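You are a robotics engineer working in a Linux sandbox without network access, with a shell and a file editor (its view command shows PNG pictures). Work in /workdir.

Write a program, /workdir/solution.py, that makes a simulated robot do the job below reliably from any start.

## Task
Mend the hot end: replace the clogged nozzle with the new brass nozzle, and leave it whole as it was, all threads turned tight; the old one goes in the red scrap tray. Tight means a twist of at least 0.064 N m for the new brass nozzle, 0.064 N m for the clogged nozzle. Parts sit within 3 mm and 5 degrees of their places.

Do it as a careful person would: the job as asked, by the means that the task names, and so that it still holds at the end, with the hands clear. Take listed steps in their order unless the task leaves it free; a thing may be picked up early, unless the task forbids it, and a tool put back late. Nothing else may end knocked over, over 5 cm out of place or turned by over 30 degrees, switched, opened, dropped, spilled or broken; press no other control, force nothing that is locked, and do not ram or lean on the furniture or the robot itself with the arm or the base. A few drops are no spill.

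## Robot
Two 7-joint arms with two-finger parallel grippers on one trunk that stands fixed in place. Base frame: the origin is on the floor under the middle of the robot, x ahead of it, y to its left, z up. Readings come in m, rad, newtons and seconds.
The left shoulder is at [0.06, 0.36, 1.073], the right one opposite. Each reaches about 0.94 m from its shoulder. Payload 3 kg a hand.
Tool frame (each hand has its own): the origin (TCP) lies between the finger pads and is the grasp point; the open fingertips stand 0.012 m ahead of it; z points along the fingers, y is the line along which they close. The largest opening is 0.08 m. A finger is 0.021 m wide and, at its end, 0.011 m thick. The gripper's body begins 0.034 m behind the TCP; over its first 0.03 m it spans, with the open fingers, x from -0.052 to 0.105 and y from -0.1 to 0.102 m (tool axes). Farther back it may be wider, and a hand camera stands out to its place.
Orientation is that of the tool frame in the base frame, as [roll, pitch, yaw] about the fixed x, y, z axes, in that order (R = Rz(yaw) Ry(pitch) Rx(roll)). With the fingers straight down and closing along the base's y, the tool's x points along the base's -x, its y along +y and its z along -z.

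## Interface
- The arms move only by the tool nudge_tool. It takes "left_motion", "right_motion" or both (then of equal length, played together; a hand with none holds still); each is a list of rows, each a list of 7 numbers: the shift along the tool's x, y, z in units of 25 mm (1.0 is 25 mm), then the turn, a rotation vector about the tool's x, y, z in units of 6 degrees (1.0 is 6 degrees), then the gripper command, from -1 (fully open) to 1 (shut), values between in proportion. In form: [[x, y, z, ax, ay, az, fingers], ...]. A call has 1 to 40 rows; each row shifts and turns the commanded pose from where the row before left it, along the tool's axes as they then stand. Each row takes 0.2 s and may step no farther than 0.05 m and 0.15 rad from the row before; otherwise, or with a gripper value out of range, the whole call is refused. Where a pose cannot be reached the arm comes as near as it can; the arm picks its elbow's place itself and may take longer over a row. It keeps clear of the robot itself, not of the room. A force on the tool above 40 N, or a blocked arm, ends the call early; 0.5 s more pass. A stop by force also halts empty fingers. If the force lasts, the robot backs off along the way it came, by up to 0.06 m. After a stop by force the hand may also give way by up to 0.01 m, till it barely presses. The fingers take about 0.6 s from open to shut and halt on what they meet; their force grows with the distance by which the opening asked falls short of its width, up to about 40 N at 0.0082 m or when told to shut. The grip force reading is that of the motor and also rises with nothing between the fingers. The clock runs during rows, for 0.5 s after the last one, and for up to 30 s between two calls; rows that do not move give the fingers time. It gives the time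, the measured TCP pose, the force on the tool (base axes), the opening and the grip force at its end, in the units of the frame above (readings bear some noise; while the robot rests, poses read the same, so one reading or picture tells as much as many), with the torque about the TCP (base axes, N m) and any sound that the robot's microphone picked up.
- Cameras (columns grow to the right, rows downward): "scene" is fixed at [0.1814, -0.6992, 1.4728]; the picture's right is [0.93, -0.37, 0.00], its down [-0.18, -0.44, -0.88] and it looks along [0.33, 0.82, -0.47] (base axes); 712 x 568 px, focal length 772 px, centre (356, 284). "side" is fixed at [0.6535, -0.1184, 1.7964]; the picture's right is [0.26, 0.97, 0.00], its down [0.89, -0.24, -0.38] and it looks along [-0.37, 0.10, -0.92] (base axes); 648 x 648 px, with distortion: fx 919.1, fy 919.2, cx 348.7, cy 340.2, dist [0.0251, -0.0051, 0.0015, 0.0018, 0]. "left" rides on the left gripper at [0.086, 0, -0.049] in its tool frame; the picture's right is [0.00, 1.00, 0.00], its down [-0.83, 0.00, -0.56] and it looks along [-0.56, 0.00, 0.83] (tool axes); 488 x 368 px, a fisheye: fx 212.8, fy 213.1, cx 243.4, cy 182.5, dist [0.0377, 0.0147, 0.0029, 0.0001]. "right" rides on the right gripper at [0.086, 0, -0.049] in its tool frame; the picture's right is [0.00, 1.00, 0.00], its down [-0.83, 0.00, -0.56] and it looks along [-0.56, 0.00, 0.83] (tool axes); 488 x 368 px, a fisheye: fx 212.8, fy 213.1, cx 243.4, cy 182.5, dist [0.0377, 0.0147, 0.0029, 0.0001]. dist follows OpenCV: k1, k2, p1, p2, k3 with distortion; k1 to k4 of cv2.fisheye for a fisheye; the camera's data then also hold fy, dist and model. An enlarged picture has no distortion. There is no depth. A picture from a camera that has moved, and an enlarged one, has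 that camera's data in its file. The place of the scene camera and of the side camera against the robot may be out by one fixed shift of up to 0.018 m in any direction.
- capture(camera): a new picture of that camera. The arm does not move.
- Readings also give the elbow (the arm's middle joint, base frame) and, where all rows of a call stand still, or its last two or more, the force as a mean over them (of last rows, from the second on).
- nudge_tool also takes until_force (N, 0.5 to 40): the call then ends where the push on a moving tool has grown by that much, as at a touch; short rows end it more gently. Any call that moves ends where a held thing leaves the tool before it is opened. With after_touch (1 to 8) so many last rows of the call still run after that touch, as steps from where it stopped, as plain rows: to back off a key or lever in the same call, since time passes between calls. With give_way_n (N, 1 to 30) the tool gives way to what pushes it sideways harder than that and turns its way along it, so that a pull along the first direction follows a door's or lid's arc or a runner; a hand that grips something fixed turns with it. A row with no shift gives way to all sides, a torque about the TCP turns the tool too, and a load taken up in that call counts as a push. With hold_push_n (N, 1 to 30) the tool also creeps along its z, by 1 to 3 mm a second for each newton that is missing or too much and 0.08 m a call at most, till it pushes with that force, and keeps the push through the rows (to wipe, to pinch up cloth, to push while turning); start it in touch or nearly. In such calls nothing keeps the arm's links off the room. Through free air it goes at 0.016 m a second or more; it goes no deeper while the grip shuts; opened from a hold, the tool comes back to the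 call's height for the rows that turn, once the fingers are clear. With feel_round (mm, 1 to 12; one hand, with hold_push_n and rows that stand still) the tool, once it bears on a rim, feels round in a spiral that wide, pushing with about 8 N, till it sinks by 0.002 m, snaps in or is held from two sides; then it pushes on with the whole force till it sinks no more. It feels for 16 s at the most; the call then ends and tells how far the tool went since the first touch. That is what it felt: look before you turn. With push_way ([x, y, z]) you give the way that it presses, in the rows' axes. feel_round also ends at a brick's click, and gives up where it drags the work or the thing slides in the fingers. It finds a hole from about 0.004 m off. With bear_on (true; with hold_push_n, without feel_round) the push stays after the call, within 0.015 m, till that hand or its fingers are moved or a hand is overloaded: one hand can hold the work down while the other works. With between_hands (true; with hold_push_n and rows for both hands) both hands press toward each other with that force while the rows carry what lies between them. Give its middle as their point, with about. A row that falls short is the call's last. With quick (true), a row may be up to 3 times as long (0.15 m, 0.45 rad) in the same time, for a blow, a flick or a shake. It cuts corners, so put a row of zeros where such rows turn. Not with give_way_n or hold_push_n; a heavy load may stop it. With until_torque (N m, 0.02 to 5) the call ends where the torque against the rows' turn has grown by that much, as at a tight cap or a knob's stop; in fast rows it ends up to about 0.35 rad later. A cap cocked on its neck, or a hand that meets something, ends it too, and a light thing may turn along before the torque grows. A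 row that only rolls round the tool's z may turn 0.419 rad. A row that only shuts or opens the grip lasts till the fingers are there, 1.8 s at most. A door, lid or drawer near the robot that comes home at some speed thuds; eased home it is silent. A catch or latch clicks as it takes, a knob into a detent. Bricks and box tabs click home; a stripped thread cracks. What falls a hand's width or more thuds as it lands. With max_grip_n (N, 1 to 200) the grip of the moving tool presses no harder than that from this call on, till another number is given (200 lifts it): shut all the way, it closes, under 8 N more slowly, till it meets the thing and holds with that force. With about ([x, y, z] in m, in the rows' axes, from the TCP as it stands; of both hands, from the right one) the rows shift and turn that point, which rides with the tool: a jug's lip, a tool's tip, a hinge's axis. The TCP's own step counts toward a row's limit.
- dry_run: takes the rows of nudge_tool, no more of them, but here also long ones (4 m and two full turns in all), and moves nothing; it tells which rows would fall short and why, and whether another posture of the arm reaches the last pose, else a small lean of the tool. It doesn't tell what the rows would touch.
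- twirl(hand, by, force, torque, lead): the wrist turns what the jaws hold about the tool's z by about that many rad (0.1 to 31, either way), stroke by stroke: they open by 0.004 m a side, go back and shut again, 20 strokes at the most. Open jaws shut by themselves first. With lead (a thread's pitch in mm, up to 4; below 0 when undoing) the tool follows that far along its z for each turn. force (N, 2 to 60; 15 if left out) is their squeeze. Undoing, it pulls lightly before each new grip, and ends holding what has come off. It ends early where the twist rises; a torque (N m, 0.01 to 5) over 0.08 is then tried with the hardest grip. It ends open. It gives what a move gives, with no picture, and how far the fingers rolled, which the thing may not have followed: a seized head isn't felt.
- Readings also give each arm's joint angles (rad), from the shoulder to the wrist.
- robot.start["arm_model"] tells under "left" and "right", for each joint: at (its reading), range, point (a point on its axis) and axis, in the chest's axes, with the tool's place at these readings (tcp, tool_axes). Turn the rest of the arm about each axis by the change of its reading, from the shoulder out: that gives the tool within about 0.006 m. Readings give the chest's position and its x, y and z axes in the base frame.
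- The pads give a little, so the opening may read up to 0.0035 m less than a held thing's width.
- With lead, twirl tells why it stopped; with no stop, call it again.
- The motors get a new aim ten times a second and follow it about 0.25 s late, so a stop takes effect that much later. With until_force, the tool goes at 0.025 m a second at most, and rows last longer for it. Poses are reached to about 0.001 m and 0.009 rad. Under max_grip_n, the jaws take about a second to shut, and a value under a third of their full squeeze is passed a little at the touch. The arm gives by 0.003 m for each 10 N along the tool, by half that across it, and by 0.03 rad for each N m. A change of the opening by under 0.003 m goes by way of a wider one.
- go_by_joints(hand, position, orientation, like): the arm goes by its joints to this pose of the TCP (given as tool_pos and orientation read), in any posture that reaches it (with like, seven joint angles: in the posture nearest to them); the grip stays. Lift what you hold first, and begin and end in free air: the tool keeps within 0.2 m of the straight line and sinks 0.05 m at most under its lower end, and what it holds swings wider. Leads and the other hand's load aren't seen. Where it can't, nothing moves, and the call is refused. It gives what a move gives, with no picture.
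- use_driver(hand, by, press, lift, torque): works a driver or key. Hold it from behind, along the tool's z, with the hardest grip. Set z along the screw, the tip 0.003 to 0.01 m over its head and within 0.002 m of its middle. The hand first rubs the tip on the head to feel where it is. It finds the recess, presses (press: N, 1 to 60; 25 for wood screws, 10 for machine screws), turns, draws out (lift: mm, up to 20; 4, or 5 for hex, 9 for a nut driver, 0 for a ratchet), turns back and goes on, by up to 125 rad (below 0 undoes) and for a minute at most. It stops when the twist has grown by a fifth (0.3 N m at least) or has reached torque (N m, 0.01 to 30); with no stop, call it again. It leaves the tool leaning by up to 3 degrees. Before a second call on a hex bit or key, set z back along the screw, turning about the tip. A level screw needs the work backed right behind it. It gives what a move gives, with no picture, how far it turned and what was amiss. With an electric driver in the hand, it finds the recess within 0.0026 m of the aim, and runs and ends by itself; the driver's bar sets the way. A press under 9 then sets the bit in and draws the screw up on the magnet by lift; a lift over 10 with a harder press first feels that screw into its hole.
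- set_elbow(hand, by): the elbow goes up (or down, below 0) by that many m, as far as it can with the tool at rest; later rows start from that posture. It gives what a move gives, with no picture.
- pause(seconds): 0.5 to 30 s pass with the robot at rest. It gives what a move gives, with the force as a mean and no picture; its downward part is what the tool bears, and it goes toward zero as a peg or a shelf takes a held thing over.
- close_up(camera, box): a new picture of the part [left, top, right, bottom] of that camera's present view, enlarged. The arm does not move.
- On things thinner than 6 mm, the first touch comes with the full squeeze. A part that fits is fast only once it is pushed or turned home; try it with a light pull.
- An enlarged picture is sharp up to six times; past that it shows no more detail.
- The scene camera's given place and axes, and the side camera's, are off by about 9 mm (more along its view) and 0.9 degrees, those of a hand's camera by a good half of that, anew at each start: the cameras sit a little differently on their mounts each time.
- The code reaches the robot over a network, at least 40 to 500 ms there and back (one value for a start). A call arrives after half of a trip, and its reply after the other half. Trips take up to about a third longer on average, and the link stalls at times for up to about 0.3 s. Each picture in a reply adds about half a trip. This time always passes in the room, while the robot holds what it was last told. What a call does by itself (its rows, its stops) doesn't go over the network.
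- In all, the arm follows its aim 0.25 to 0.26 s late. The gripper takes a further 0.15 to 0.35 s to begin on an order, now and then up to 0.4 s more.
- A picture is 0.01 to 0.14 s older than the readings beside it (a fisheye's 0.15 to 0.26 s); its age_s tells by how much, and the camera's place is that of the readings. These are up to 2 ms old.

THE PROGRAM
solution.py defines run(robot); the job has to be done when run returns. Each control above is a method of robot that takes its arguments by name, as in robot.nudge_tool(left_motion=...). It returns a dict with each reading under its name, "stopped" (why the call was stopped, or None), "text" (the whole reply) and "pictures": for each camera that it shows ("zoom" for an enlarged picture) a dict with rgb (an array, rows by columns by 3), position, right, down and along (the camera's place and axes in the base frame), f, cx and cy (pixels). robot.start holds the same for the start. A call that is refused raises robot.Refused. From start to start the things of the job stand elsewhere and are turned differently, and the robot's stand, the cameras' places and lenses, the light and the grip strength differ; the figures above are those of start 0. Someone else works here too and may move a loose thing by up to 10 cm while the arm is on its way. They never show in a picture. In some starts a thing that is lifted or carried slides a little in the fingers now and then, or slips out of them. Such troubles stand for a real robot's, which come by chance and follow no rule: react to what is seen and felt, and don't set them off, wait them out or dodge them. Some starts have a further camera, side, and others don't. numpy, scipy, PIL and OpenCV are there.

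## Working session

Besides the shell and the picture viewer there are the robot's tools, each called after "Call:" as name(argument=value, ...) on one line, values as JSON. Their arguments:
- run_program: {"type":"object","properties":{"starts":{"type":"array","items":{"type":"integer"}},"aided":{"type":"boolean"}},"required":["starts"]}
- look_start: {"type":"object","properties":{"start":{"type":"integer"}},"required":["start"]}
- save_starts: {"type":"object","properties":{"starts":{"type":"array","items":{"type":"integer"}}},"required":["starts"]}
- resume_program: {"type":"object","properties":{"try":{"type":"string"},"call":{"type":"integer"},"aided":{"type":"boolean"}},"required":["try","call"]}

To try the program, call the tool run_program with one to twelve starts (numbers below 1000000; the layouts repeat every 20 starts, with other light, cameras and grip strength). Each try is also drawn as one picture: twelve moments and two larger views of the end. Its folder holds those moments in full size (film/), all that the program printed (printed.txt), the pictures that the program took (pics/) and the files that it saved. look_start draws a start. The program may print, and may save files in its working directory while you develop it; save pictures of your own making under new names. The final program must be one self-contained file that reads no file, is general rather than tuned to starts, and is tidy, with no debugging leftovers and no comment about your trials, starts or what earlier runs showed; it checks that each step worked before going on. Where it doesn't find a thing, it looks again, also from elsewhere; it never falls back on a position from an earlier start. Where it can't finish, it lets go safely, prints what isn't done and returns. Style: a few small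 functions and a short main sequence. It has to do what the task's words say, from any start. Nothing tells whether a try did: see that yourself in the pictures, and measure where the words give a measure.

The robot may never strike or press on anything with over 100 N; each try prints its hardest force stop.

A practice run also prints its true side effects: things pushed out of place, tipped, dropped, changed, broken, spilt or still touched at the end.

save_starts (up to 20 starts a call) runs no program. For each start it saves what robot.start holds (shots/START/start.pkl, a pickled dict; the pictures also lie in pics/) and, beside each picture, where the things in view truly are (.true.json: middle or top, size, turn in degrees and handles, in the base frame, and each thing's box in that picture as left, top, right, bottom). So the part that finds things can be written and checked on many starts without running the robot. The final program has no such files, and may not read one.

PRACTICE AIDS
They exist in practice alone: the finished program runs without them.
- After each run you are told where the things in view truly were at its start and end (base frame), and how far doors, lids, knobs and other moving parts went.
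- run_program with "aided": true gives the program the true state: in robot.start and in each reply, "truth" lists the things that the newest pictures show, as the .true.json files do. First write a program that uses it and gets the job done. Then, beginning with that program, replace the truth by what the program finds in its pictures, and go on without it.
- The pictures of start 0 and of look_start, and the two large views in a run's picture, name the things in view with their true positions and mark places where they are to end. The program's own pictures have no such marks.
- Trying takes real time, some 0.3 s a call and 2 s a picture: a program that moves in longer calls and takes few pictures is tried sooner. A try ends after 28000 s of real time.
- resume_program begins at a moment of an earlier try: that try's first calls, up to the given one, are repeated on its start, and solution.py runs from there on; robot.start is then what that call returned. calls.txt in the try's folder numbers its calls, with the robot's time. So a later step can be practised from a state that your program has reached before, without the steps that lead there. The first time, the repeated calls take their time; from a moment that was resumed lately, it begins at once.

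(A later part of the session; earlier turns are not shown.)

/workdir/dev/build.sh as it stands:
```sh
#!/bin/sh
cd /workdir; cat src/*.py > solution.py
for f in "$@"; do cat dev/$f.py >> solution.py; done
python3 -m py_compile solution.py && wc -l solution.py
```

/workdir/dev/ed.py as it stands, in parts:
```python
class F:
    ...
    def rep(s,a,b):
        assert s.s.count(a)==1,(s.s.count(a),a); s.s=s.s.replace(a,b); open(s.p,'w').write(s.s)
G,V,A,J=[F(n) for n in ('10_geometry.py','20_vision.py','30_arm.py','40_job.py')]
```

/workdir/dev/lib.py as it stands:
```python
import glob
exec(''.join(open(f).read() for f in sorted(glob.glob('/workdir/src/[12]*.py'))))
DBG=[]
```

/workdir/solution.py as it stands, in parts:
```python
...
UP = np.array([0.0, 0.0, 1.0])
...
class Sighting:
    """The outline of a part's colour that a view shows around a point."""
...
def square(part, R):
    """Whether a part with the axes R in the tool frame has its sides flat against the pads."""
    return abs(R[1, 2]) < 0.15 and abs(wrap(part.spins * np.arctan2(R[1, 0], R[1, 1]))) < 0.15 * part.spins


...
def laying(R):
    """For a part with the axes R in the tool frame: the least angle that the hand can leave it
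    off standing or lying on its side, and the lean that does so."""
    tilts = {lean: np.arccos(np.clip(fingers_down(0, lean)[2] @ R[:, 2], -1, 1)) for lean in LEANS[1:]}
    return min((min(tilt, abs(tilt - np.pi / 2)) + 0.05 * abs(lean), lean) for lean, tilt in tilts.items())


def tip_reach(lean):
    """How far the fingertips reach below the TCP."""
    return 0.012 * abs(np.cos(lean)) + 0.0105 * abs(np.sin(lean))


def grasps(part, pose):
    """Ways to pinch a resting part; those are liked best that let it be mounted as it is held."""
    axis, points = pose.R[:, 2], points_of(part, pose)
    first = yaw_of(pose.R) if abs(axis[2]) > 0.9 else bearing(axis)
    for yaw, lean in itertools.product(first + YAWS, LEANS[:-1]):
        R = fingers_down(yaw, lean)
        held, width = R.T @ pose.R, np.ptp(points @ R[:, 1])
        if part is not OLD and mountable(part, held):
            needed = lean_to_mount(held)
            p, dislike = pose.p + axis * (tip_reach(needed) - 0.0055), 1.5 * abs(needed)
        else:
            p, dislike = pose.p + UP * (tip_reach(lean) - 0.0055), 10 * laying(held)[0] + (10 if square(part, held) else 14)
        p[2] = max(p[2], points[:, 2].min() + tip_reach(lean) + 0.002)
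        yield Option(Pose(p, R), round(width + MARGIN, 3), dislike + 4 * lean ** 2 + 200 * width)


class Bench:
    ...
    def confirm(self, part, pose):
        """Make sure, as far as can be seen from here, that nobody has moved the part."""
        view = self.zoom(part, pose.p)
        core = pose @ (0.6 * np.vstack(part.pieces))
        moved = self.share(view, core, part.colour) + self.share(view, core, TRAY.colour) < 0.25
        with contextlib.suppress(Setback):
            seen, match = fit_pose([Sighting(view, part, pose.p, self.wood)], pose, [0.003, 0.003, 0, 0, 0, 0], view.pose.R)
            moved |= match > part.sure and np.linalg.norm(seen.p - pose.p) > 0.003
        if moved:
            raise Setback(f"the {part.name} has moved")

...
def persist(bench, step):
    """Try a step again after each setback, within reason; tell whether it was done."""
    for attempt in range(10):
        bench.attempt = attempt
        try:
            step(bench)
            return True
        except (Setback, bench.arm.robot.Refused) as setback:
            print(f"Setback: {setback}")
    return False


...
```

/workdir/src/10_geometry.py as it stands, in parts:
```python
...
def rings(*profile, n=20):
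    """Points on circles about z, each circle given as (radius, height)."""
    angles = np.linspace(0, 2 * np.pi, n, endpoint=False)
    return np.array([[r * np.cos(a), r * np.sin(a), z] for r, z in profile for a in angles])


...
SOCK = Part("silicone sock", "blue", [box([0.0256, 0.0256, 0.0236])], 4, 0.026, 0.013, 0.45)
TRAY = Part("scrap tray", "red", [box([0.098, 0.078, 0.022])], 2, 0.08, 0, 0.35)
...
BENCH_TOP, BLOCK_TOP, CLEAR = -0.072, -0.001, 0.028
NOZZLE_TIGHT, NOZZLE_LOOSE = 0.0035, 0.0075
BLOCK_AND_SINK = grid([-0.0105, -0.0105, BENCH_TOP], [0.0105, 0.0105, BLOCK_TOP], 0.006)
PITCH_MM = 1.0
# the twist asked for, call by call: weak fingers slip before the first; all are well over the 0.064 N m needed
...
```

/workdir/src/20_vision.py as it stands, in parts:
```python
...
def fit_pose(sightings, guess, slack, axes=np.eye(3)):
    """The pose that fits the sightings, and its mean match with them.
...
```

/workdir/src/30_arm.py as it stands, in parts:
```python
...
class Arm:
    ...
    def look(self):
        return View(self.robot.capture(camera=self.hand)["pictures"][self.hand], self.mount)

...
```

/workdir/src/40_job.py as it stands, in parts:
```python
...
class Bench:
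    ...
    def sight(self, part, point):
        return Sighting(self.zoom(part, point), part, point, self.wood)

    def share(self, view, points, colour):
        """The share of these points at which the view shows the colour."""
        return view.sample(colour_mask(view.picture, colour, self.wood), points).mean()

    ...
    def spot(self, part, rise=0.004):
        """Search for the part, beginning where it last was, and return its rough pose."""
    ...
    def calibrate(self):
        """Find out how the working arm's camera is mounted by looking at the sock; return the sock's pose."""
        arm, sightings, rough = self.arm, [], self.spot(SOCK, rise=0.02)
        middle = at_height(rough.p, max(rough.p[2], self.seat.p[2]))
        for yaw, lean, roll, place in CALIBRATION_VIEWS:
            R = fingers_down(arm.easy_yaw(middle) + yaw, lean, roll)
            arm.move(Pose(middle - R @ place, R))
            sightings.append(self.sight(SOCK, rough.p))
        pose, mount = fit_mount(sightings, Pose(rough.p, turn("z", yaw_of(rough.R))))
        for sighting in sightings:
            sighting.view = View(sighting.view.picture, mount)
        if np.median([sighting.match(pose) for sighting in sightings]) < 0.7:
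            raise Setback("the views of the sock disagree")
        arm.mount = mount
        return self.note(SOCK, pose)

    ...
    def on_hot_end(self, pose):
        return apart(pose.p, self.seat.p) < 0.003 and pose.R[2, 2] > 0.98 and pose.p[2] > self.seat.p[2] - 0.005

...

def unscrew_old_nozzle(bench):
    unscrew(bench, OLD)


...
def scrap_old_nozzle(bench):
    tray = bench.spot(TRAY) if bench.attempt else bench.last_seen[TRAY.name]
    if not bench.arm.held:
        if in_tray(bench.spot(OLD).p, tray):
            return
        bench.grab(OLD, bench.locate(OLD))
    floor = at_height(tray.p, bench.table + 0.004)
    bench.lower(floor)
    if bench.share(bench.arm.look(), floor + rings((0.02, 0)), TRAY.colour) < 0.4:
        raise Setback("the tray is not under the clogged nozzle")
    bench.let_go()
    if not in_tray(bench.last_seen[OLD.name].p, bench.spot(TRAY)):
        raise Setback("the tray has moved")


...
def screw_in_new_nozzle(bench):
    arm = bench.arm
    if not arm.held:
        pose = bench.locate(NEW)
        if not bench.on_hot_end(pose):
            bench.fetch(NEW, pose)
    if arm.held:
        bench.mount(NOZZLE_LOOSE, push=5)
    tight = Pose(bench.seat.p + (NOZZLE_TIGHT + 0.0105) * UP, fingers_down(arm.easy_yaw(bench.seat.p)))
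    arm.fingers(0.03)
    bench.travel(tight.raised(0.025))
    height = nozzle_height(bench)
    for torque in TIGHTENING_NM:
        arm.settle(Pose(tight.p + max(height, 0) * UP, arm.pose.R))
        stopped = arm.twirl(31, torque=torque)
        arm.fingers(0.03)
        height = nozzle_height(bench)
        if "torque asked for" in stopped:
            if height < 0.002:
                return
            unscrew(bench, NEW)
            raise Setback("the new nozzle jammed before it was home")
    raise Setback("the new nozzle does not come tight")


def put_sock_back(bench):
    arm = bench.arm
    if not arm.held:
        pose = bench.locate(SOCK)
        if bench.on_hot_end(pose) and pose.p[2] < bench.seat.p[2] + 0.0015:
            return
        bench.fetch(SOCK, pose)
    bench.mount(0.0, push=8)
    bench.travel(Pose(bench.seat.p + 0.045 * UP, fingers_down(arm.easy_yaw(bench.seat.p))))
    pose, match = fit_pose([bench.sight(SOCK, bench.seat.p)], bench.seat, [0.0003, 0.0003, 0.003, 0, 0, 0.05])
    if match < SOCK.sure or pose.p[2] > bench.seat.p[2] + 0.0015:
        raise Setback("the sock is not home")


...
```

```bash
cd /workdir && cat dev/wrap.py dev/ed.py dev/log.sh; ls runs | tail -20; grep -n "Setback\|EVENTS" runs/027_start45/printed.txt | cut -c1-200 | head -40
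```

```text
# ======== development wrapper (not part of the final program)
import re, sys, time, json, traceback
np.set_printoptions(suppress=True, precision=4, linewidth=200)
TR, STATE = {}, {'n': 0, 't': 0, 'arm': None, 'events': []}
_print = print
INDEX = []
def print(*a):
    _print(*a); 
    if a and isinstance(a[0], str) and a[0].startswith(('Setback', 'Not done', 'The hot')): STATE['events'].append(f"{STATE['n']}:{a[0][:70]}")
class Spy:
    def __init__(s, robot): s.r = robot; s.start = robot.start; s.Refused = robot.Refused; s.note(robot.start)
    def note(s, r):
        for t in r.get('truth', []): TR[t['name']] = t
    def __getattr__(s, name):
        def call(**kw):
            r = getattr(s.r, name)(**kw); STATE['n'] += 1; s.note(r)
            if name in ('capture', 'close_up'):
                arm = STATE['arm']
                INDEX.append(dict(call=STATE['n'], why=[f.name for f in traceback.extract_stack()[-6:-1]], mount=arm.mount.tolist(), held=arm.held and arm.held.name,
                                  hold=arm.held and [arm.hold.p.tolist(), arm.hold.R.tolist()], tool=[arm.pose.p.tolist(), arm.pose.R.tolist()],
                                  truth={k: TR.get(k) for k in (NEW.name, OLD.name, SOCK.name, 'red scrap tray')}))
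            if 'time' in r:
                hand = kw.get('hand') or ('left' if 'left_motion' in kw else 'right')
                ks = ('time:', 'left_', 'right_', 'left joints', 'right joints', 'chest', 'taken', 'stops so far')
                ex = re.sub('; the commanded pose.*', '', ' | '.join(l for l in r['text'].split('\n') if not l.startswith(ks)))
                R = turn('xyz', r[hand+'_orientation']); p = np.array(r[hand+'_tool_pos']); arm = STATE['arm']; h = ''
                if arm and arm.held and arm.held.name in TR:
                    t = TR[arm.held.name]; h = f" hold {(arm.hold.p*1000).round(1)} true {((np.array(t['centre'])-p)@R*1000).round(1)} tilt {t['tilt']}"
                o = {k: v for k, v in kw.items() if 'motion' not in k and k not in ('hand', 'push_way')}
                _print(f"{STATE['n']:3d} {r['time']:6.1f} {name[:5]} {p} yaw {np.degrees(yaw_of(R)):.0f} lean {np.degrees(np.arctan2(R[2,0],-R[2,2])):.0f} w {r[hand+'_gripper_width']} {o or ''}{h} {ex[:260]}")
            elif name == 'dry_run' and 'short' in r['text']: _print(f"{STATE['n']:3d} dry", re.sub(r'row [\d, ]+\(', '(', r['text'])[:140])
            return r
        return call
def _pose_text(pose, part):
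    t = TR.get(part.name if part is not TRAY else 'red scrap tray'); a = pose.R[:, 2]
    s = f"{pose.p} tilt {np.degrees(np.arccos(np.clip(a[2],-1,1))):.0f} head {np.degrees(bearing(a)):.0f} yaw {np.degrees(yaw_of(pose.R)):.1f}"
    return s + (f" err {((pose.p-t['centre'])*1000).round(1)} (true tilt {t['tilt']} yaw {t['yaw']})" if t else '')
_fr, _fp, _ai, _cal = fit_resting, fit_pose, Arm.play, fit_mount
def fit_resting(ss, point, rise):
    global fit_pose
    keep, fit_pose = fit_pose, _fp
    try: r = _fr(ss, point, rise)
    finally: fit_pose = keep
    _print(f"      [{STATE['n']}] rest{len(ss)} {ss[0].part.name} q {r[1]:.2f}", _pose_text(r[0], ss[0].part)); return r
def fit_pose(ss, *a):
    r = _fp(ss, *a); _print(f"      [{STATE['n']}] fit {ss[0].part.name} q {r[1]:.2f}", _pose_text(r[0], ss[0].part)); return r
def fit_mount(ss, g):
    r = _cal(ss, g); _print('      cal', _pose_text(r[0], SOCK), (r[1]*1000).round(1)); return r
def _play(self, *a, **k):
    STATE['arm'] = self; return _ai(self, *a, **k)
Arm.play = _play
_run = run
def run(robot):
    try: _run(Spy(robot))
    except Exception: _print(traceback.format_exc()); STATE['events'].append('CRASH ' + traceback.format_exc()[-300:])
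    json.dump(INDEX, open('index.json', 'w'))
    _print(' ' * 3000); _print('EVENTS', ' ; '.join(STATE['events']))
class F:
    def __init__(s,p): s.p='/workdir/src/'+p; s.s=open(s.p).read()
    def rep(s,a,b):
        assert s.s.count(a)==1,(s.s.count(a),a); s.s=s.s.replace(a,b); open(s.p,'w').write(s.s)
G,V,A,J=[F(n) for n in ('10_geometry.py','20_vision.py','30_arm.py','40_job.py')]
#!/bin/sh
# log.sh RUN lo hi
grep -a -v -E '^ *$' /workdir/runs/$1/printed.txt | awk -v lo=$2 -v hi=$3 '{ if (match($0,/^ *\[?[0-9]+/)) { s=substr($0,RSTART,RLENGTH); gsub(/[^0-9]/,"",s); n=s+0 } if (n>=lo && n<=hi && $1!="EVENTS") print }' | sed -E "s/\{'max_grip_n': ([0-9]+)\}/g\1/; s/ +/ /g; s/ nudge//" | cut -c1-${4:-170}
024_start22
024_start23
024_start24
024_start25
024_start26
024_start27
024_start3
025_start18
026_start18
026_start29
026_start30
026_start31
026_start32
026_start33
026_start34
026_start35
027_start35
027_start38
027_start43
027_start45
33:Setback: the silicone sock slipped out of the fingers
94:Setback: the new brass nozzle is for the other arm to reach
107:Setback: the views of the sock disagree
120:Setback: the views of the sock disagree
133:Setback: the views of the sock disagree
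146:Setback: the views of the sock disagree
159:Setback: the views of the sock disagree
172:Setback: the views of the sock disagree
185:Setback: the views of the sock disagree
198:Setback: the views of the sock disagree
211:Setback: the views of the sock disagree
216:EVENTS 47:Setback: the silicone sock slipped out of the fingers ; 122:Setback: the new brass nozzle is for the other arm to reach ; 143:Setback: the views of the sock disagree ; 164:Setback: the v
```

```bash
cd /workdir && cp -r src src_bak_$(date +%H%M) && cd dev && python3 - <<'E'
from ed import *
J.rep("""            sightings.append(self.sight(SOCK, rough.p))
        pose, mount = fit_mount""","""            sightings.append(self.sight(SOCK, rough.p))
            rough = fit_pose(sightings, rough, [0.005] * 3 + [0, 0, 0.3])[0]
        pose, mount = fit_mount""")
J.rep("for sighting in sightings]) < 0.7:","for sighting in sightings]) < 0.6:")
J.rep("""    if bench.share(bench.arm.look(), floor + rings((0.02, 0)), TRAY.colour) < 0.4:""",
"""    if bench.share(bench.arm.look(), floor + rings((0.02, 0)), "wood") > 0.3:""")
J.rep("""        if bench.on_hot_end(pose) and pose.p[2] < bench.seat.p[2] + 0.0015:""","""        if bench.on_hot_end(pose) and pose.p[2] < bench.seat.p[2] + HOME_WITHIN:""")
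J.rep("""    if match < SOCK.sure or pose.p[2] > bench.seat.p[2] + 0.0015:""","""    if match < SOCK.sure or pose.p[2] > bench.seat.p[2] + HOME_WITHIN:""")
J.rep("""            if height < 0.002:""","""            if height < HOME_WITHIN:""")
G.rep("""NOZZLE_TIGHT, NOZZLE_LOOSE = 0.0035, 0.0075
""","""NOZZLE_TIGHT, NOZZLE_LOOSE = 0.0035, 0.0075
HOME_WITHIN = 0.0022  # a part seen no higher than this above its place is home
""")
E
cd /workdir; dev/log.sh 027_start45 118 146 200; cat dev/shift.py
```

```text
 [119] rest1 new brass nozzle q 0.15 [0.6415 0.3857 0.9163] tilt 135 head 170 yaw 165.2 err [286.5 100.7 9.3] (true tilt 90 yaw 2.0)
 [120] rest1 new brass nozzle q 0.74 [0.3548 0.2856 0.9065] tilt 95 head -86 yaw -84.4 err [-0.2 0.6 -0.5] (true tilt 90 yaw 2.0)
121 327.9 [0.3741 0.2501 1.3015] yaw 35 lean -0 w 0.0295 
122 331.1 [0.4433 0.562 1.2997] yaw 0 lean -0 w 0.0295 
Setback: the new brass nozzle is for the other arm to reach
123 336.6 [0.4999 0.1575 1.1497] yaw 0 lean 0 w 0.0801 
 [125] rest1 silicone sock q 0.65 [0.5111 0.1461 0.8889] tilt 0 head 11 yaw 0.1 err [ 12.1 -10.9 -24.1] (true tilt 90 yaw 180.0)
126 341.7 [0.5117 0.1454 1.0719] yaw 85 lean -0 w 0.0801 
128 345.4 [0.5795 0.11 1.0329] yaw 22 lean 0 w 0.0801 
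130 349.6 [0.5227 0.1583 1.0237] yaw -40 lean 0 w 0.0801 
132 353.6 [0.5335 0.2209 1.0329] yaw 23 lean -0 w 0.0801 
134 357.9 [0.5135 0.1701 1.0286] yaw 85 lean 23 w 0.0801 
136 362.4 [0.5195 0.16 1.0247] yaw 149 lean -0 w 0.0801 
138 366.4 [0.4772 0.1251 1.0273] yaw -149 lean -0 w 0.0801 
140 370.1 [0.5623 0.1738 1.052 ] yaw 149 lean -0 w 0.0801 
142 373.8 [0.5113 0.1454 1.0217] yaw 86 lean -0 w 0.0801 
 cal [0.4989 0.1573 0.9112] tilt 0 head 0 yaw -0.8 err [-0.1 0.3 -1.8] (true tilt 90 yaw 180.0) [ 7.8 -1.1 -7.4 1.8 7. 3.1]
Setback: the views of the sock disagree
144 378.9 [0.5121 0.1468 1.15 ] yaw -0 lean 0 w 0.0801 
 [146] rest1 silicone sock q 0.68 [0.511 0.147 0.8882] tilt 0 head 1 yaw -0.1 err [ 12. -10. -24.8] (true tilt 90 yaw 180.0)

# ======== development: the new nozzle is toppled at a random free spot before it is needed
def _clear(p, r):
    for t in TR.values():
        if t['name'] in (NEW.name, OLD.name, 'scrap') or 'size' not in t or 'centre' not in t: continue
        d = np.abs((p - t['centre']) @ turn('z', np.radians(t.get('yaw', 0))))[:2] - np.array(t['size'][:2]) / 2
        if np.linalg.norm(np.maximum(d, 0)) < r: return False
    return True
_screw, DONE = screw_in_new_nozzle, []
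def screw_in_new_nozzle(bench):
    arm = bench.arm
    if not DONE:
        rng = np.random.default_rng(int(abs(arm.robot.start['left_tool_pos'][0] * 1e4 + arm.robot.start['right_tool_pos'][1] * 1e7)) + SALT)
        pose = bench.locate(NEW); bench.grab(NEW, pose); DONE.append(1)
        for _ in range(3000):
            a = rng.uniform(0, 7); p = at_height(pose.p + rng.uniform(0.03, 0.3 if FAR else 0.1) * np.array([np.cos(a), np.sin(a), 0]), bench.table + 0.037)
            d = np.abs(p - bench.seat.p)
            if not _clear(p, ROOM) or (d[0] < 0.03 + ROOM and d[1] < 0.045 + ROOM) or d[0] > 0.06 and p[0] < bench.seat.p[0] and d[0] > 0.09: continue
            if FAR and (arm.strain(p) < 0.23 or arm.strain(p) > 0.26 or bench.idle_arm.strain(p) > 0.22): continue
            tool = Pose(p, fingers_down(rng.uniform(0, 7), rng.uniform(0.4, 0.6)))
            if hand_gap(tool, 0.03, bench.seat @ BLOCK_AND_SINK) > 0.004 and arm.reaches(tool): break
        bench.travel(tool); arm.fingers(0.03); bench.last_seen[NEW.name] = pose; _print('SHIFTED to', p)
    _screw(bench)
SALT, ROOM, FAR = 0, 0.024, True
```

```bash
cd /workdir/dev && python3 - <<'E'
from ed import *
J.rep("""        except (Setback, bench.arm.robot.Refused) as setback:""","""        except (Setback, bench.arm.robot.Refused, ValueError, cv2.error) as setback:  # the last two: a senseless view""")
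E
cd /workdir; dev/build.sh; awk 'length>120 {print FILENAME": "FNR": "length}' solution.py; python3 -m pyflakes solution.py 2>&1 | head
```

```text
934 solution.py
solution.py: 522: 124
solution.py: 686: 124
python3.13: No module named pyflakes
```

```bash
cd /workdir/dev && python3 - <<'E'
from ed import *
J.rep("""            p, dislike = pose.p + UP * (tip_reach(lean) - 0.0055), 10 * laying(held)[0] + (10 if square(part, held) else 14)
""","""            p = pose.p + UP * (tip_reach(lean) - 0.0055)
            dislike = 10 * laying(held)[0] + (10 if square(part, held) else 14)
""")
J.rep("""            seen, match = fit_pose([Sighting(view, part, pose.p, self.wood)], pose, [0.003, 0.003, 0, 0, 0, 0], view.pose.R)
""","""            sighting = Sighting(view, part, pose.p, self.wood)
            seen, match = fit_pose([sighting], pose, [0.003, 0.003, 0, 0, 0, 0], view.pose.R)
""")
J.rep("""        except (Setback, bench.arm.robot.Refused, ValueError, cv2.error) as setback:  # the last two: a senseless view""",
"""        except (Setback, bench.arm.robot.Refused, ValueError, cv2.error) as setback:""")
E
cd /workdir; dev/build.sh; awk 'length>120 {print FILENAME": "FNR": "length}' solution.py; awk 'length>116 {print FNR": "length}' solution.py | wc -l
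```

```text
936 solution.py
3
```

Call:
run_program(starts=[100,101,102,103,104,105,106,107,108,109])

```text
start 100: the program ran to its end; ended at 450 s after 143 calls; force stops 0; side effects: none; picture: runs/028_start100/film.png
truly, at the start (base frame, m): new brass nozzle middle [0.41, -0.084, 0.913], turned -115.0 degrees; silicone sock middle [0.485, 0.01, 0.972], turned -90.0 degrees; clogged nozzle middle [0.485, 0.01, 0.976], turned -90.0 degrees; scrap top [0.485, -0.14, 0.904], turned -90.0 degrees; sanding block middle [0.685, 0.215, 0.914], turned -18.0 degrees; red scrap tray middle [0.485, -0.14, 0.911], turned -90.0 degrees; nozzle holder middle [0.475, 0.145, 0.907], turned -90.0 degrees; printed box cover middle [0.69, 0.09, 0.907], turned -99.0 degrees; sponge middle [0.71, 0.325, 0.916]; printed test pin middle [0.82, 0.185, 0.925], turned -90.0 degrees; peeled brim middle [0.785, 0.076, 0.9], turned 40.0 degrees; printed fit gauge middle [0.85, 0.25, 0.914], turned -70.0 degrees; bed glue tin middle [0.87, 0.36, 0.91], turned -114.0 degrees
truly, at the end (base frame, m): new brass nozzle middle [0.485, 0.01, 0.976], turned -131.0 degrees; silicone sock middle [0.485, 0.01, 0.972], turned -90.0 degrees; clogged nozzle middle [0.508, -0.166, 0.911], turned -119.0 degrees; scrap top [0.492, -0.14, 0.904], turned -90.0 degrees
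The hot end is mended.

start 101: the program ran to its end; ended at 631 s after 190 calls; force stops 0; side effects: none; picture: runs/028_start101/film.png
truly, at the start (base frame, m): new brass nozzle middle [0.274, 0.036, 0.913], turned -84.0 degrees; silicone sock middle [0.335, 0.06, 0.972], turned -90.0 degrees; clogged nozzle middle [0.335, 0.06, 0.976], turned -90.0 degrees; scrap top [0.335, -0.09, 0.904], turned -90.0 degrees; sanding block middle [0.535, 0.265, 0.914], turned -18.0 degrees; printed box cover middle [0.54, 0.14, 0.907], turned -99.0 degrees; sponge middle [0.56, 0.375, 0.916]; printed test pin middle [0.67, 0.235, 0.925], turned -90.0 degrees; nozzle holder middle [0.325, 0.195, 0.907], turned -90.0 degrees; peeled brim middle [0.635, 0.126, 0.9], turned 40.0 degrees; printed fit gauge middle [0.7, 0.3, 0.914], turned -70.0 degrees; filament end middle [0.5, 0.435, 0.901], turned -90.0 degrees; sample tray middle [0.76, -0.04, 0.914], turned -90.0 degrees; sample gear middle [0.86, -0.09, 0.91], turned -90.0 degrees; bed glue tin middle [0.72, 0.41, 0.91], turned -114.0 degrees; soaking tub middle [0.81, 0.18, 0.938], turned -90.0 degrees
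truly, at the end (base frame, m): new brass nozzle middle [0.335, 0.06, 0.976], turned -164.0 degrees; silicone sock middle [0.335, 0.06, 0.972], turned -90.0 degrees; clogged nozzle middle [0.346, -0.101, 0.917], turned -157.0 degrees; scrap top [0.335, -0.09, 0.904], turned -90.0 degrees; spare build plate middle [0.59, 0.54, 0.902], turned -83.0 degrees; sponge middle [0.56, 0.375, 0.916]
Setback: the new brass nozzle has moved
Setback: the new brass nozzle had to be laid better first
The hot end is mended.

start 102: the program ran to its end; ended at 567 s after 148 calls; force stops 0; side effects: none; picture: runs/028_start102/film.png
truly, at the start (base frame, m): new brass nozzle middle [0.299, 0.18, 0.913], turned 121.0 degrees; silicone sock middle [0.385, 0.11, 0.972], turned -90.0 degrees; clogged nozzle middle [0.385, 0.11, 0.976], turned -90.0 degrees; scrap top [0.326, 0.031, 0.904], turned 160.0 degrees; filament end middle [0.55, 0.485, 0.901], turned -90.0 degrees; sponge middle [0.61, 0.425, 0.916]; sanding block middle [0.585, 0.315, 0.914], turned -18.0 degrees; nozzle holder middle [0.375, 0.245, 0.907], turned -90.0 degrees; spare build plate middle [0.64, 0.59, 0.902], turned -83.0 degrees; printed test pin middle [0.72, 0.285, 0.925], turned -90.0 degrees; printed box cover middle [0.59, 0.19, 0.907], turned -99.0 degrees; red scrap tray middle [0.326, 0.031, 0.911], turned 160.0 degrees; printed fit gauge middle [0.75, 0.35, 0.914], turned -70.0 degrees; bed glue tin middle [0.77, 0.46, 0.91], turned -114.0 degrees; sample tray middle [0.81, 0.01, 0.914], turned -90.0 degrees; felt dauber middle [0.785, 0.55, 0.935], turned -90.0 degrees
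truly, at the end (base frame, m): new brass nozzle middle [0.385, 0.11, 0.976], turned 151.0 degrees; silicone sock middle [0.385, 0.11, 0.972], turned -90.0 degrees; clogged nozzle middle [0.334, 0.031, 0.917], turned 136.0 degrees; scrap top [0.326, 0.031, 0.904], turned 160.0 degrees; filament end middle [0.55, 0.485, 0.901], turned -90.0 degrees; sponge middle [0.61, 0.425, 0.916]; spare build plate middle [0.64, 0.59, 0.902], turned -83.0 degrees
The hot end is mended.

start 103: the program ran to its end; ended at 491 s after 142 calls; force stops 0; side effects: none; picture: runs/028_start103/film.png
truly, at the start (base frame, m): new brass nozzle middle [0.379, 0.249, 0.913], turned 97.0 degrees; silicone sock middle [0.435, 0.06, 0.972], turned -90.0 degrees; clogged nozzle middle [0.435, 0.06, 0.976], turned -90.0 degrees; scrap top [0.435, -0.09, 0.904], turned -90.0 degrees; red scrap tray middle [0.435, -0.09, 0.911], turned -90.0 degrees; sanding block middle [0.635, 0.265, 0.914], turned -18.0 degrees; sponge middle [0.66, 0.375, 0.916]; nozzle holder middle [0.425, 0.195, 0.907], turned -90.0 degrees; filament end middle [0.6, 0.435, 0.901], turned -90.0 degrees; printed box cover middle [0.64, 0.14, 0.907], turned -99.0 degrees; printed test pin middle [0.77, 0.235, 0.925], turned -90.0 degrees; spare build plate middle [0.69, 0.54, 0.902], turned -83.0 degrees; printed fit gauge middle [0.8, 0.3, 0.914], turned -70.0 degrees; peeled brim middle [0.735, 0.126, 0.9], turned 40.0 degrees
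truly, at the end (base frame, m): new brass nozzle middle [0.435, 0.06, 0.976], turned 143.0 degrees; silicone sock middle [0.435, 0.06, 0.972], turned -91.0 degrees; clogged nozzle middle [0.442, -0.088, 0.917], turned -111.0 degrees; scrap top [0.435, -0.089, 0.904], turned -90.0 degrees
The hot end is mended.

start 104: the program ran to its end; ended at 489 s after 149 calls; force stops 0; side effects: none; picture: runs/028_start104/film.png
truly, at the start (base frame, m): new brass nozzle middle [0.422, 0.088, 0.913], turned 173.0 degrees; silicone sock middle [0.485, -0.04, 0.972], turned -90.0 degrees; clogged nozzle middle [0.485, -0.04, 0.976], turned -90.0 degrees; scrap top [0.485, -0.19, 0.904], turned -90.0 degrees; red scrap tray middle [0.485, -0.19, 0.911], turned -90.0 degrees; nozzle holder middle [0.475, 0.095, 0.907], turned -90.0 degrees; sanding block middle [0.685, 0.165, 0.914], turned -18.0 degrees; printed box cover middle [0.69, 0.04, 0.907], turned -99.0 degrees; sponge middle [0.71, 0.275, 0.916]
truly, at the end (base frame, m): new brass nozzle middle [0.485, -0.04, 0.976], turned 158.0 degrees; silicone sock middle [0.485, -0.04, 0.972], turned -90.0 degrees; clogged nozzle middle [0.493, -0.205, 0.911], turned -95.0 degrees; scrap top [0.492, -0.191, 0.904], turned -87.0 degrees
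The hot end is mended.

start 105: the program ran to its end; ended at 436 s after 141 calls; force stops 0; side effects: none; picture: runs/028_start105/film.png
truly, at the start (base frame, m): new brass nozzle middle [0.522, 0.294, 0.913], turned -108.0 degrees; silicone sock middle [0.435, 0.11, 0.972], turned -90.0 degrees; clogged nozzle middle [0.435, 0.11, 0.976], turned -90.0 degrees; scrap top [0.435, -0.04, 0.904], turned -90.0 degrees; red scrap tray middle [0.435, -0.04, 0.911], turned -90.0 degrees; nozzle holder middle [0.425, 0.245, 0.907], turned -90.0 degrees; sanding block middle [0.635, 0.315, 0.914], turned -18.0 degrees; printed box cover middle [0.64, 0.19, 0.907], turned -99.0 degrees; sponge middle [0.66, 0.425, 0.916]
truly, at the end (base frame, m): new brass nozzle middle [0.435, 0.11, 0.976], turned -58.0 degrees; silicone sock middle [0.435, 0.11, 0.972], turned -91.0 degrees; clogged nozzle middle [0.439, -0.037, 0.917], turned 22.0 degrees; scrap top [0.435, -0.04, 0.904], turned -90.0 degrees
The hot end is mended.

start 106: the program ran to its end; ended at 496 s after 167 calls; force stops 0; side effects: none; picture: runs/028_start106/film.png
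truly, at the start (base frame, m): new brass nozzle middle [0.378, 0.103, 0.913], turned -99.0 degrees; silicone sock middle [0.435, -0.04, 0.972], turned -90.0 degrees; clogged nozzle middle [0.435, -0.04, 0.976], turned -90.0 degrees; scrap top [0.435, -0.19, 0.904], turned -90.0 degrees; sanding block middle [0.635, 0.165, 0.914], turned -18.0 degrees; nozzle holder middle [0.425, 0.095, 0.907], turned -90.0 degrees; red scrap tray middle [0.435, -0.19, 0.911], turned -90.0 degrees; printed box cover middle [0.64, 0.04, 0.907], turned -99.0 degrees; sponge middle [0.66, 0.275, 0.916]; printed test pin middle [0.77, 0.135, 0.925], turned -90.0 degrees; peeled brim middle [0.735, 0.026, 0.9], turned 40.0 degrees; printed fit gauge middle [0.8, 0.2, 0.914], turned -70.0 degrees
truly, at the end (base frame, m): new brass nozzle middle [0.435, -0.04, 0.976], turned -99.0 degrees; silicone sock middle [0.435, -0.04, 0.972], turned -90.0 degrees; clogged nozzle middle [0.44, -0.2, 0.917], turned -79.0 degrees; scrap top [0.435, -0.19, 0.904], turned -90.0 degrees
Setback: the silicone sock has moved
The hot end is mended.

start 107: the program ran to its end; ended at 462 s after 148 calls; force stops 0; side effects: none; picture: runs/028_start107/film.png
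truly, at the start (base frame, m): new brass nozzle middle [0.252, 0.036, 0.913], turned -136.0 degrees; silicone sock middle [0.335, 0.06, 0.972], turned -90.0 degrees; clogged nozzle middle [0.335, 0.06, 0.976], turned -90.0 degrees; scrap top [0.335, -0.09, 0.904], turned -90.0 degrees; printed test pin middle [0.67, 0.235, 0.925], turned -90.0 degrees; sanding block middle [0.535, 0.265, 0.914], turned -18.0 degrees; sponge middle [0.56, 0.375, 0.916]; printed fit gauge middle [0.7, 0.3, 0.914], turned -70.0 degrees; printed box cover middle [0.54, 0.14, 0.907], turned -99.0 degrees; peeled brim middle [0.635, 0.126, 0.9], turned 40.0 degrees; bed glue tin middle [0.72, 0.41, 0.91], turned -114.0 degrees; red scrap tray middle [0.335, -0.09, 0.911], turned -90.0 degrees; soaking tub middle [0.81, 0.18, 0.938], turned -90.0 degrees; filament end middle [0.5, 0.435, 0.901], turned -90.0 degrees; glue tin lid middle [0.79, 0.35, 0.904], turned -90.0 degrees; sample tray middle [0.76, -0.04, 0.914], turned -90.0 degrees
truly, at the end (base frame, m): new brass nozzle middle [0.335, 0.06, 0.976], turned -59.0 degrees; silicone sock middle [0.335, 0.06, 0.972], turned -90.0 degrees; clogged nozzle middle [0.344, -0.104, 0.917], turned 158.0 degrees; scrap top [0.335, -0.09, 0.904], turned -90.0 degrees; filament end middle [0.5, 0.435, 0.901], turned -90.0 degrees; spare build plate middle [0.59, 0.54, 0.902], turned -83.0 degrees; sponge middle [0.56, 0.375, 0.916]
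The hot end is mended.

start 108: the program ran to its end; ended at 518 s after 145 calls; force stops 0; side effects: none; picture: runs/028_start108/film.png
truly, at the start (base frame, m): new brass nozzle middle [0.389, -0.178, 0.913], turned -59.0 degrees; silicone sock middle [0.385, -0.04, 0.972], turned -90.0 degrees; clogged nozzle middle [0.385, -0.04, 0.976], turned -90.0 degrees; scrap top [0.468, -0.054, 0.904], turned -178.0 degrees; nozzle holder middle [0.375, 0.095, 0.907], turned -90.0 degrees; sanding block middle [0.585, 0.165, 0.914], turned -18.0 degrees; red scrap tray middle [0.468, -0.054, 0.911], turned -178.0 degrees; printed box cover middle [0.59, 0.04, 0.907], turned -99.0 degrees; sponge middle [0.61, 0.275, 0.916]; printed test pin middle [0.72, 0.135, 0.925], turned -90.0 degrees; peeled brim middle [0.685, 0.026, 0.9], turned 40.0 degrees
truly, at the end (base frame, m): new brass nozzle middle [0.385, -0.04, 0.976], turned 3.0 degrees; silicone sock middle [0.385, -0.04, 0.972], turned -90.0 degrees; clogged nozzle middle [0.471, -0.057, 0.917], turned -169.0 degrees; scrap top [0.468, -0.054, 0.904], turned -178.0 degrees
The hot end is mended.

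start 109: the program ran to its end; ended at 546 s after 200 calls; force stops 0; side effects: none; picture: runs/028_start109/film.png
truly, at the start (base frame, m): new brass nozzle middle [0.288, 0.027, 0.913], turned 73.0 degrees; silicone sock middle [0.385, -0.04, 0.972], turned -90.0 degrees; clogged nozzle middle [0.385, -0.04, 0.976], turned -90.0 degrees; scrap top [0.48, -0.052, 0.904], turned -69.0 degrees; sanding block middle [0.585, 0.165, 0.914], turned -18.0 degrees; sponge middle [0.61, 0.275, 0.916]; printed box cover middle [0.59, 0.04, 0.907], turned -99.0 degrees; red scrap tray middle [0.48, -0.052, 0.911], turned -69.0 degrees; nozzle holder middle [0.375, 0.095, 0.907], turned -90.0 degrees; printed test pin middle [0.72, 0.135, 0.925], turned -90.0 degrees; filament end middle [0.55, 0.335, 0.901], turned -90.0 degrees; peeled brim middle [0.685, 0.026, 0.9], turned 40.0 degrees; printed fit gauge middle [0.75, 0.2, 0.914], turned -70.0 degrees
truly, at the end (base frame, m): new brass nozzle middle [0.385, -0.04, 0.976], turned 169.0 degrees; silicone sock middle [0.385, -0.04, 0.972], turned -90.0 degrees; clogged nozzle middle [0.507, -0.064, 0.917], turned -173.0 degrees; scrap top [0.481, -0.051, 0.904], turned -68.0 degrees
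Setback: the new brass nozzle has moved
Setback: the new brass nozzle had to be laid better first
The hot end is mended.
```

View /workdir/runs/028_start100/film.png

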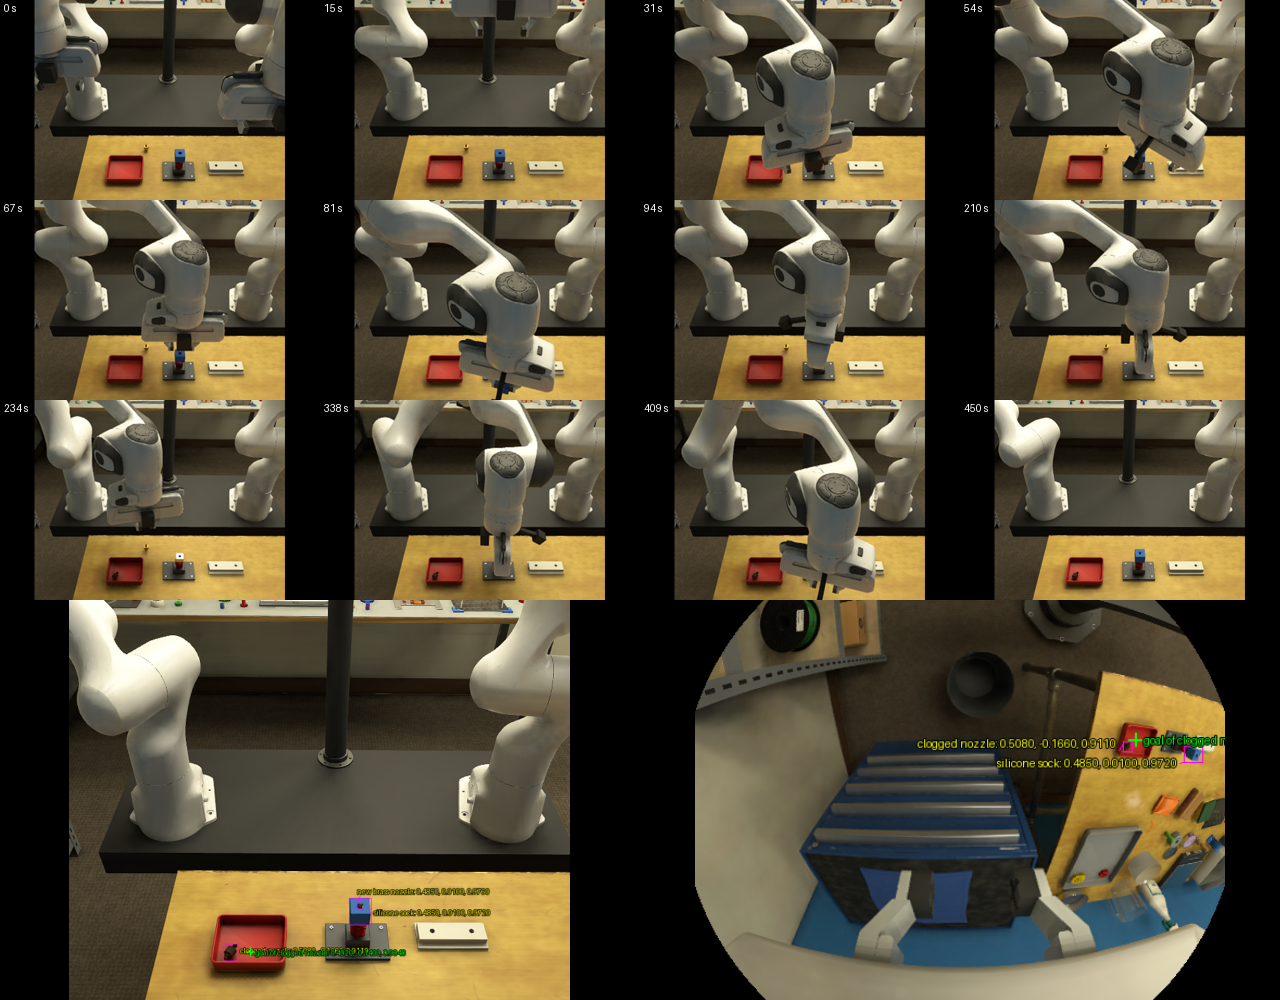

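```bash
cd /workdir; cp solution.py good_028.py; ls runs/028_start100; sed -n 55,85p runs/028_start100/calls.txt | cut -c1-220; cat dev/show2.py
```

```text
calls.txt
film
film.png
pics
printed.txt
solution.py
55 96.8 s nudge_tool
56 163.4 s twirl
57 164.7 s nudge_tool
58 209.7 s twirl
59 210.0 s dry_run
60 211.5 s nudge_tool
61 217.6 s nudge_tool
62 219.3 s nudge_tool
63 221.1 s nudge_tool
64 221.3 s capture
65 223.2 s nudge_tool
66 225.3 s nudge_tool
67 229.0 s nudge_tool
68 229.2 s capture
69 229.5 s close_up
70 231.7 s nudge_tool
71 231.9 s capture
72 232.2 s close_up
73 234.3 s nudge_tool
74 234.5 s close_up
75 234.8 s capture
76 238.2 s nudge_tool
77 238.5 s close_up
78 238.8 s capture
79 239.4 s dry_run
80 241.2 s nudge_tool
81 242.6 s nudge_tool
82 244.1 s nudge_tool
83 244.3 s close_up
84 246.4 s nudge_tool
85 247.7 s nudge_tool
import sys
from data import *
from lib import *
ims=[]
for spec in sys.argv[1:]:
    run,colour,calls=spec.split(':'); calls=[int(c) for c in calls.split(',')]
    ps=indexed(run); wood=wood_tint([p for p in ps if 'zoom' not in p['file'] and p['call']<30][-1])
    for p in ps:
        if p['call'] in calls:
            im=p['rgb'].copy(); g=9 if 'zoom' in p['file'] else 3
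            cv2.drawContours(im,patches(p,colour,wood,g,g),-1,(0,255,255),1); cv2.putText(im,f"{p['call']} {p['why'][-3]}",(5,25),0,0.8,(255,255,255),2); ims.append(im)
sheet(ims,min(5,len(ims)),320 if len(ims)>4 else 400)
```

```bash
cd /workdir/dev && python3 - <<'E'
from ed import *
J.rep("""def unscrew_old_nozzle(bench):
""","""def unscrew_old_nozzle(bench):
    bench.spot(TRAY)  # it is seen best while the fingers are empty
""")
E
cd /workdir; dev/build.sh
```

```text
937 solution.py
```

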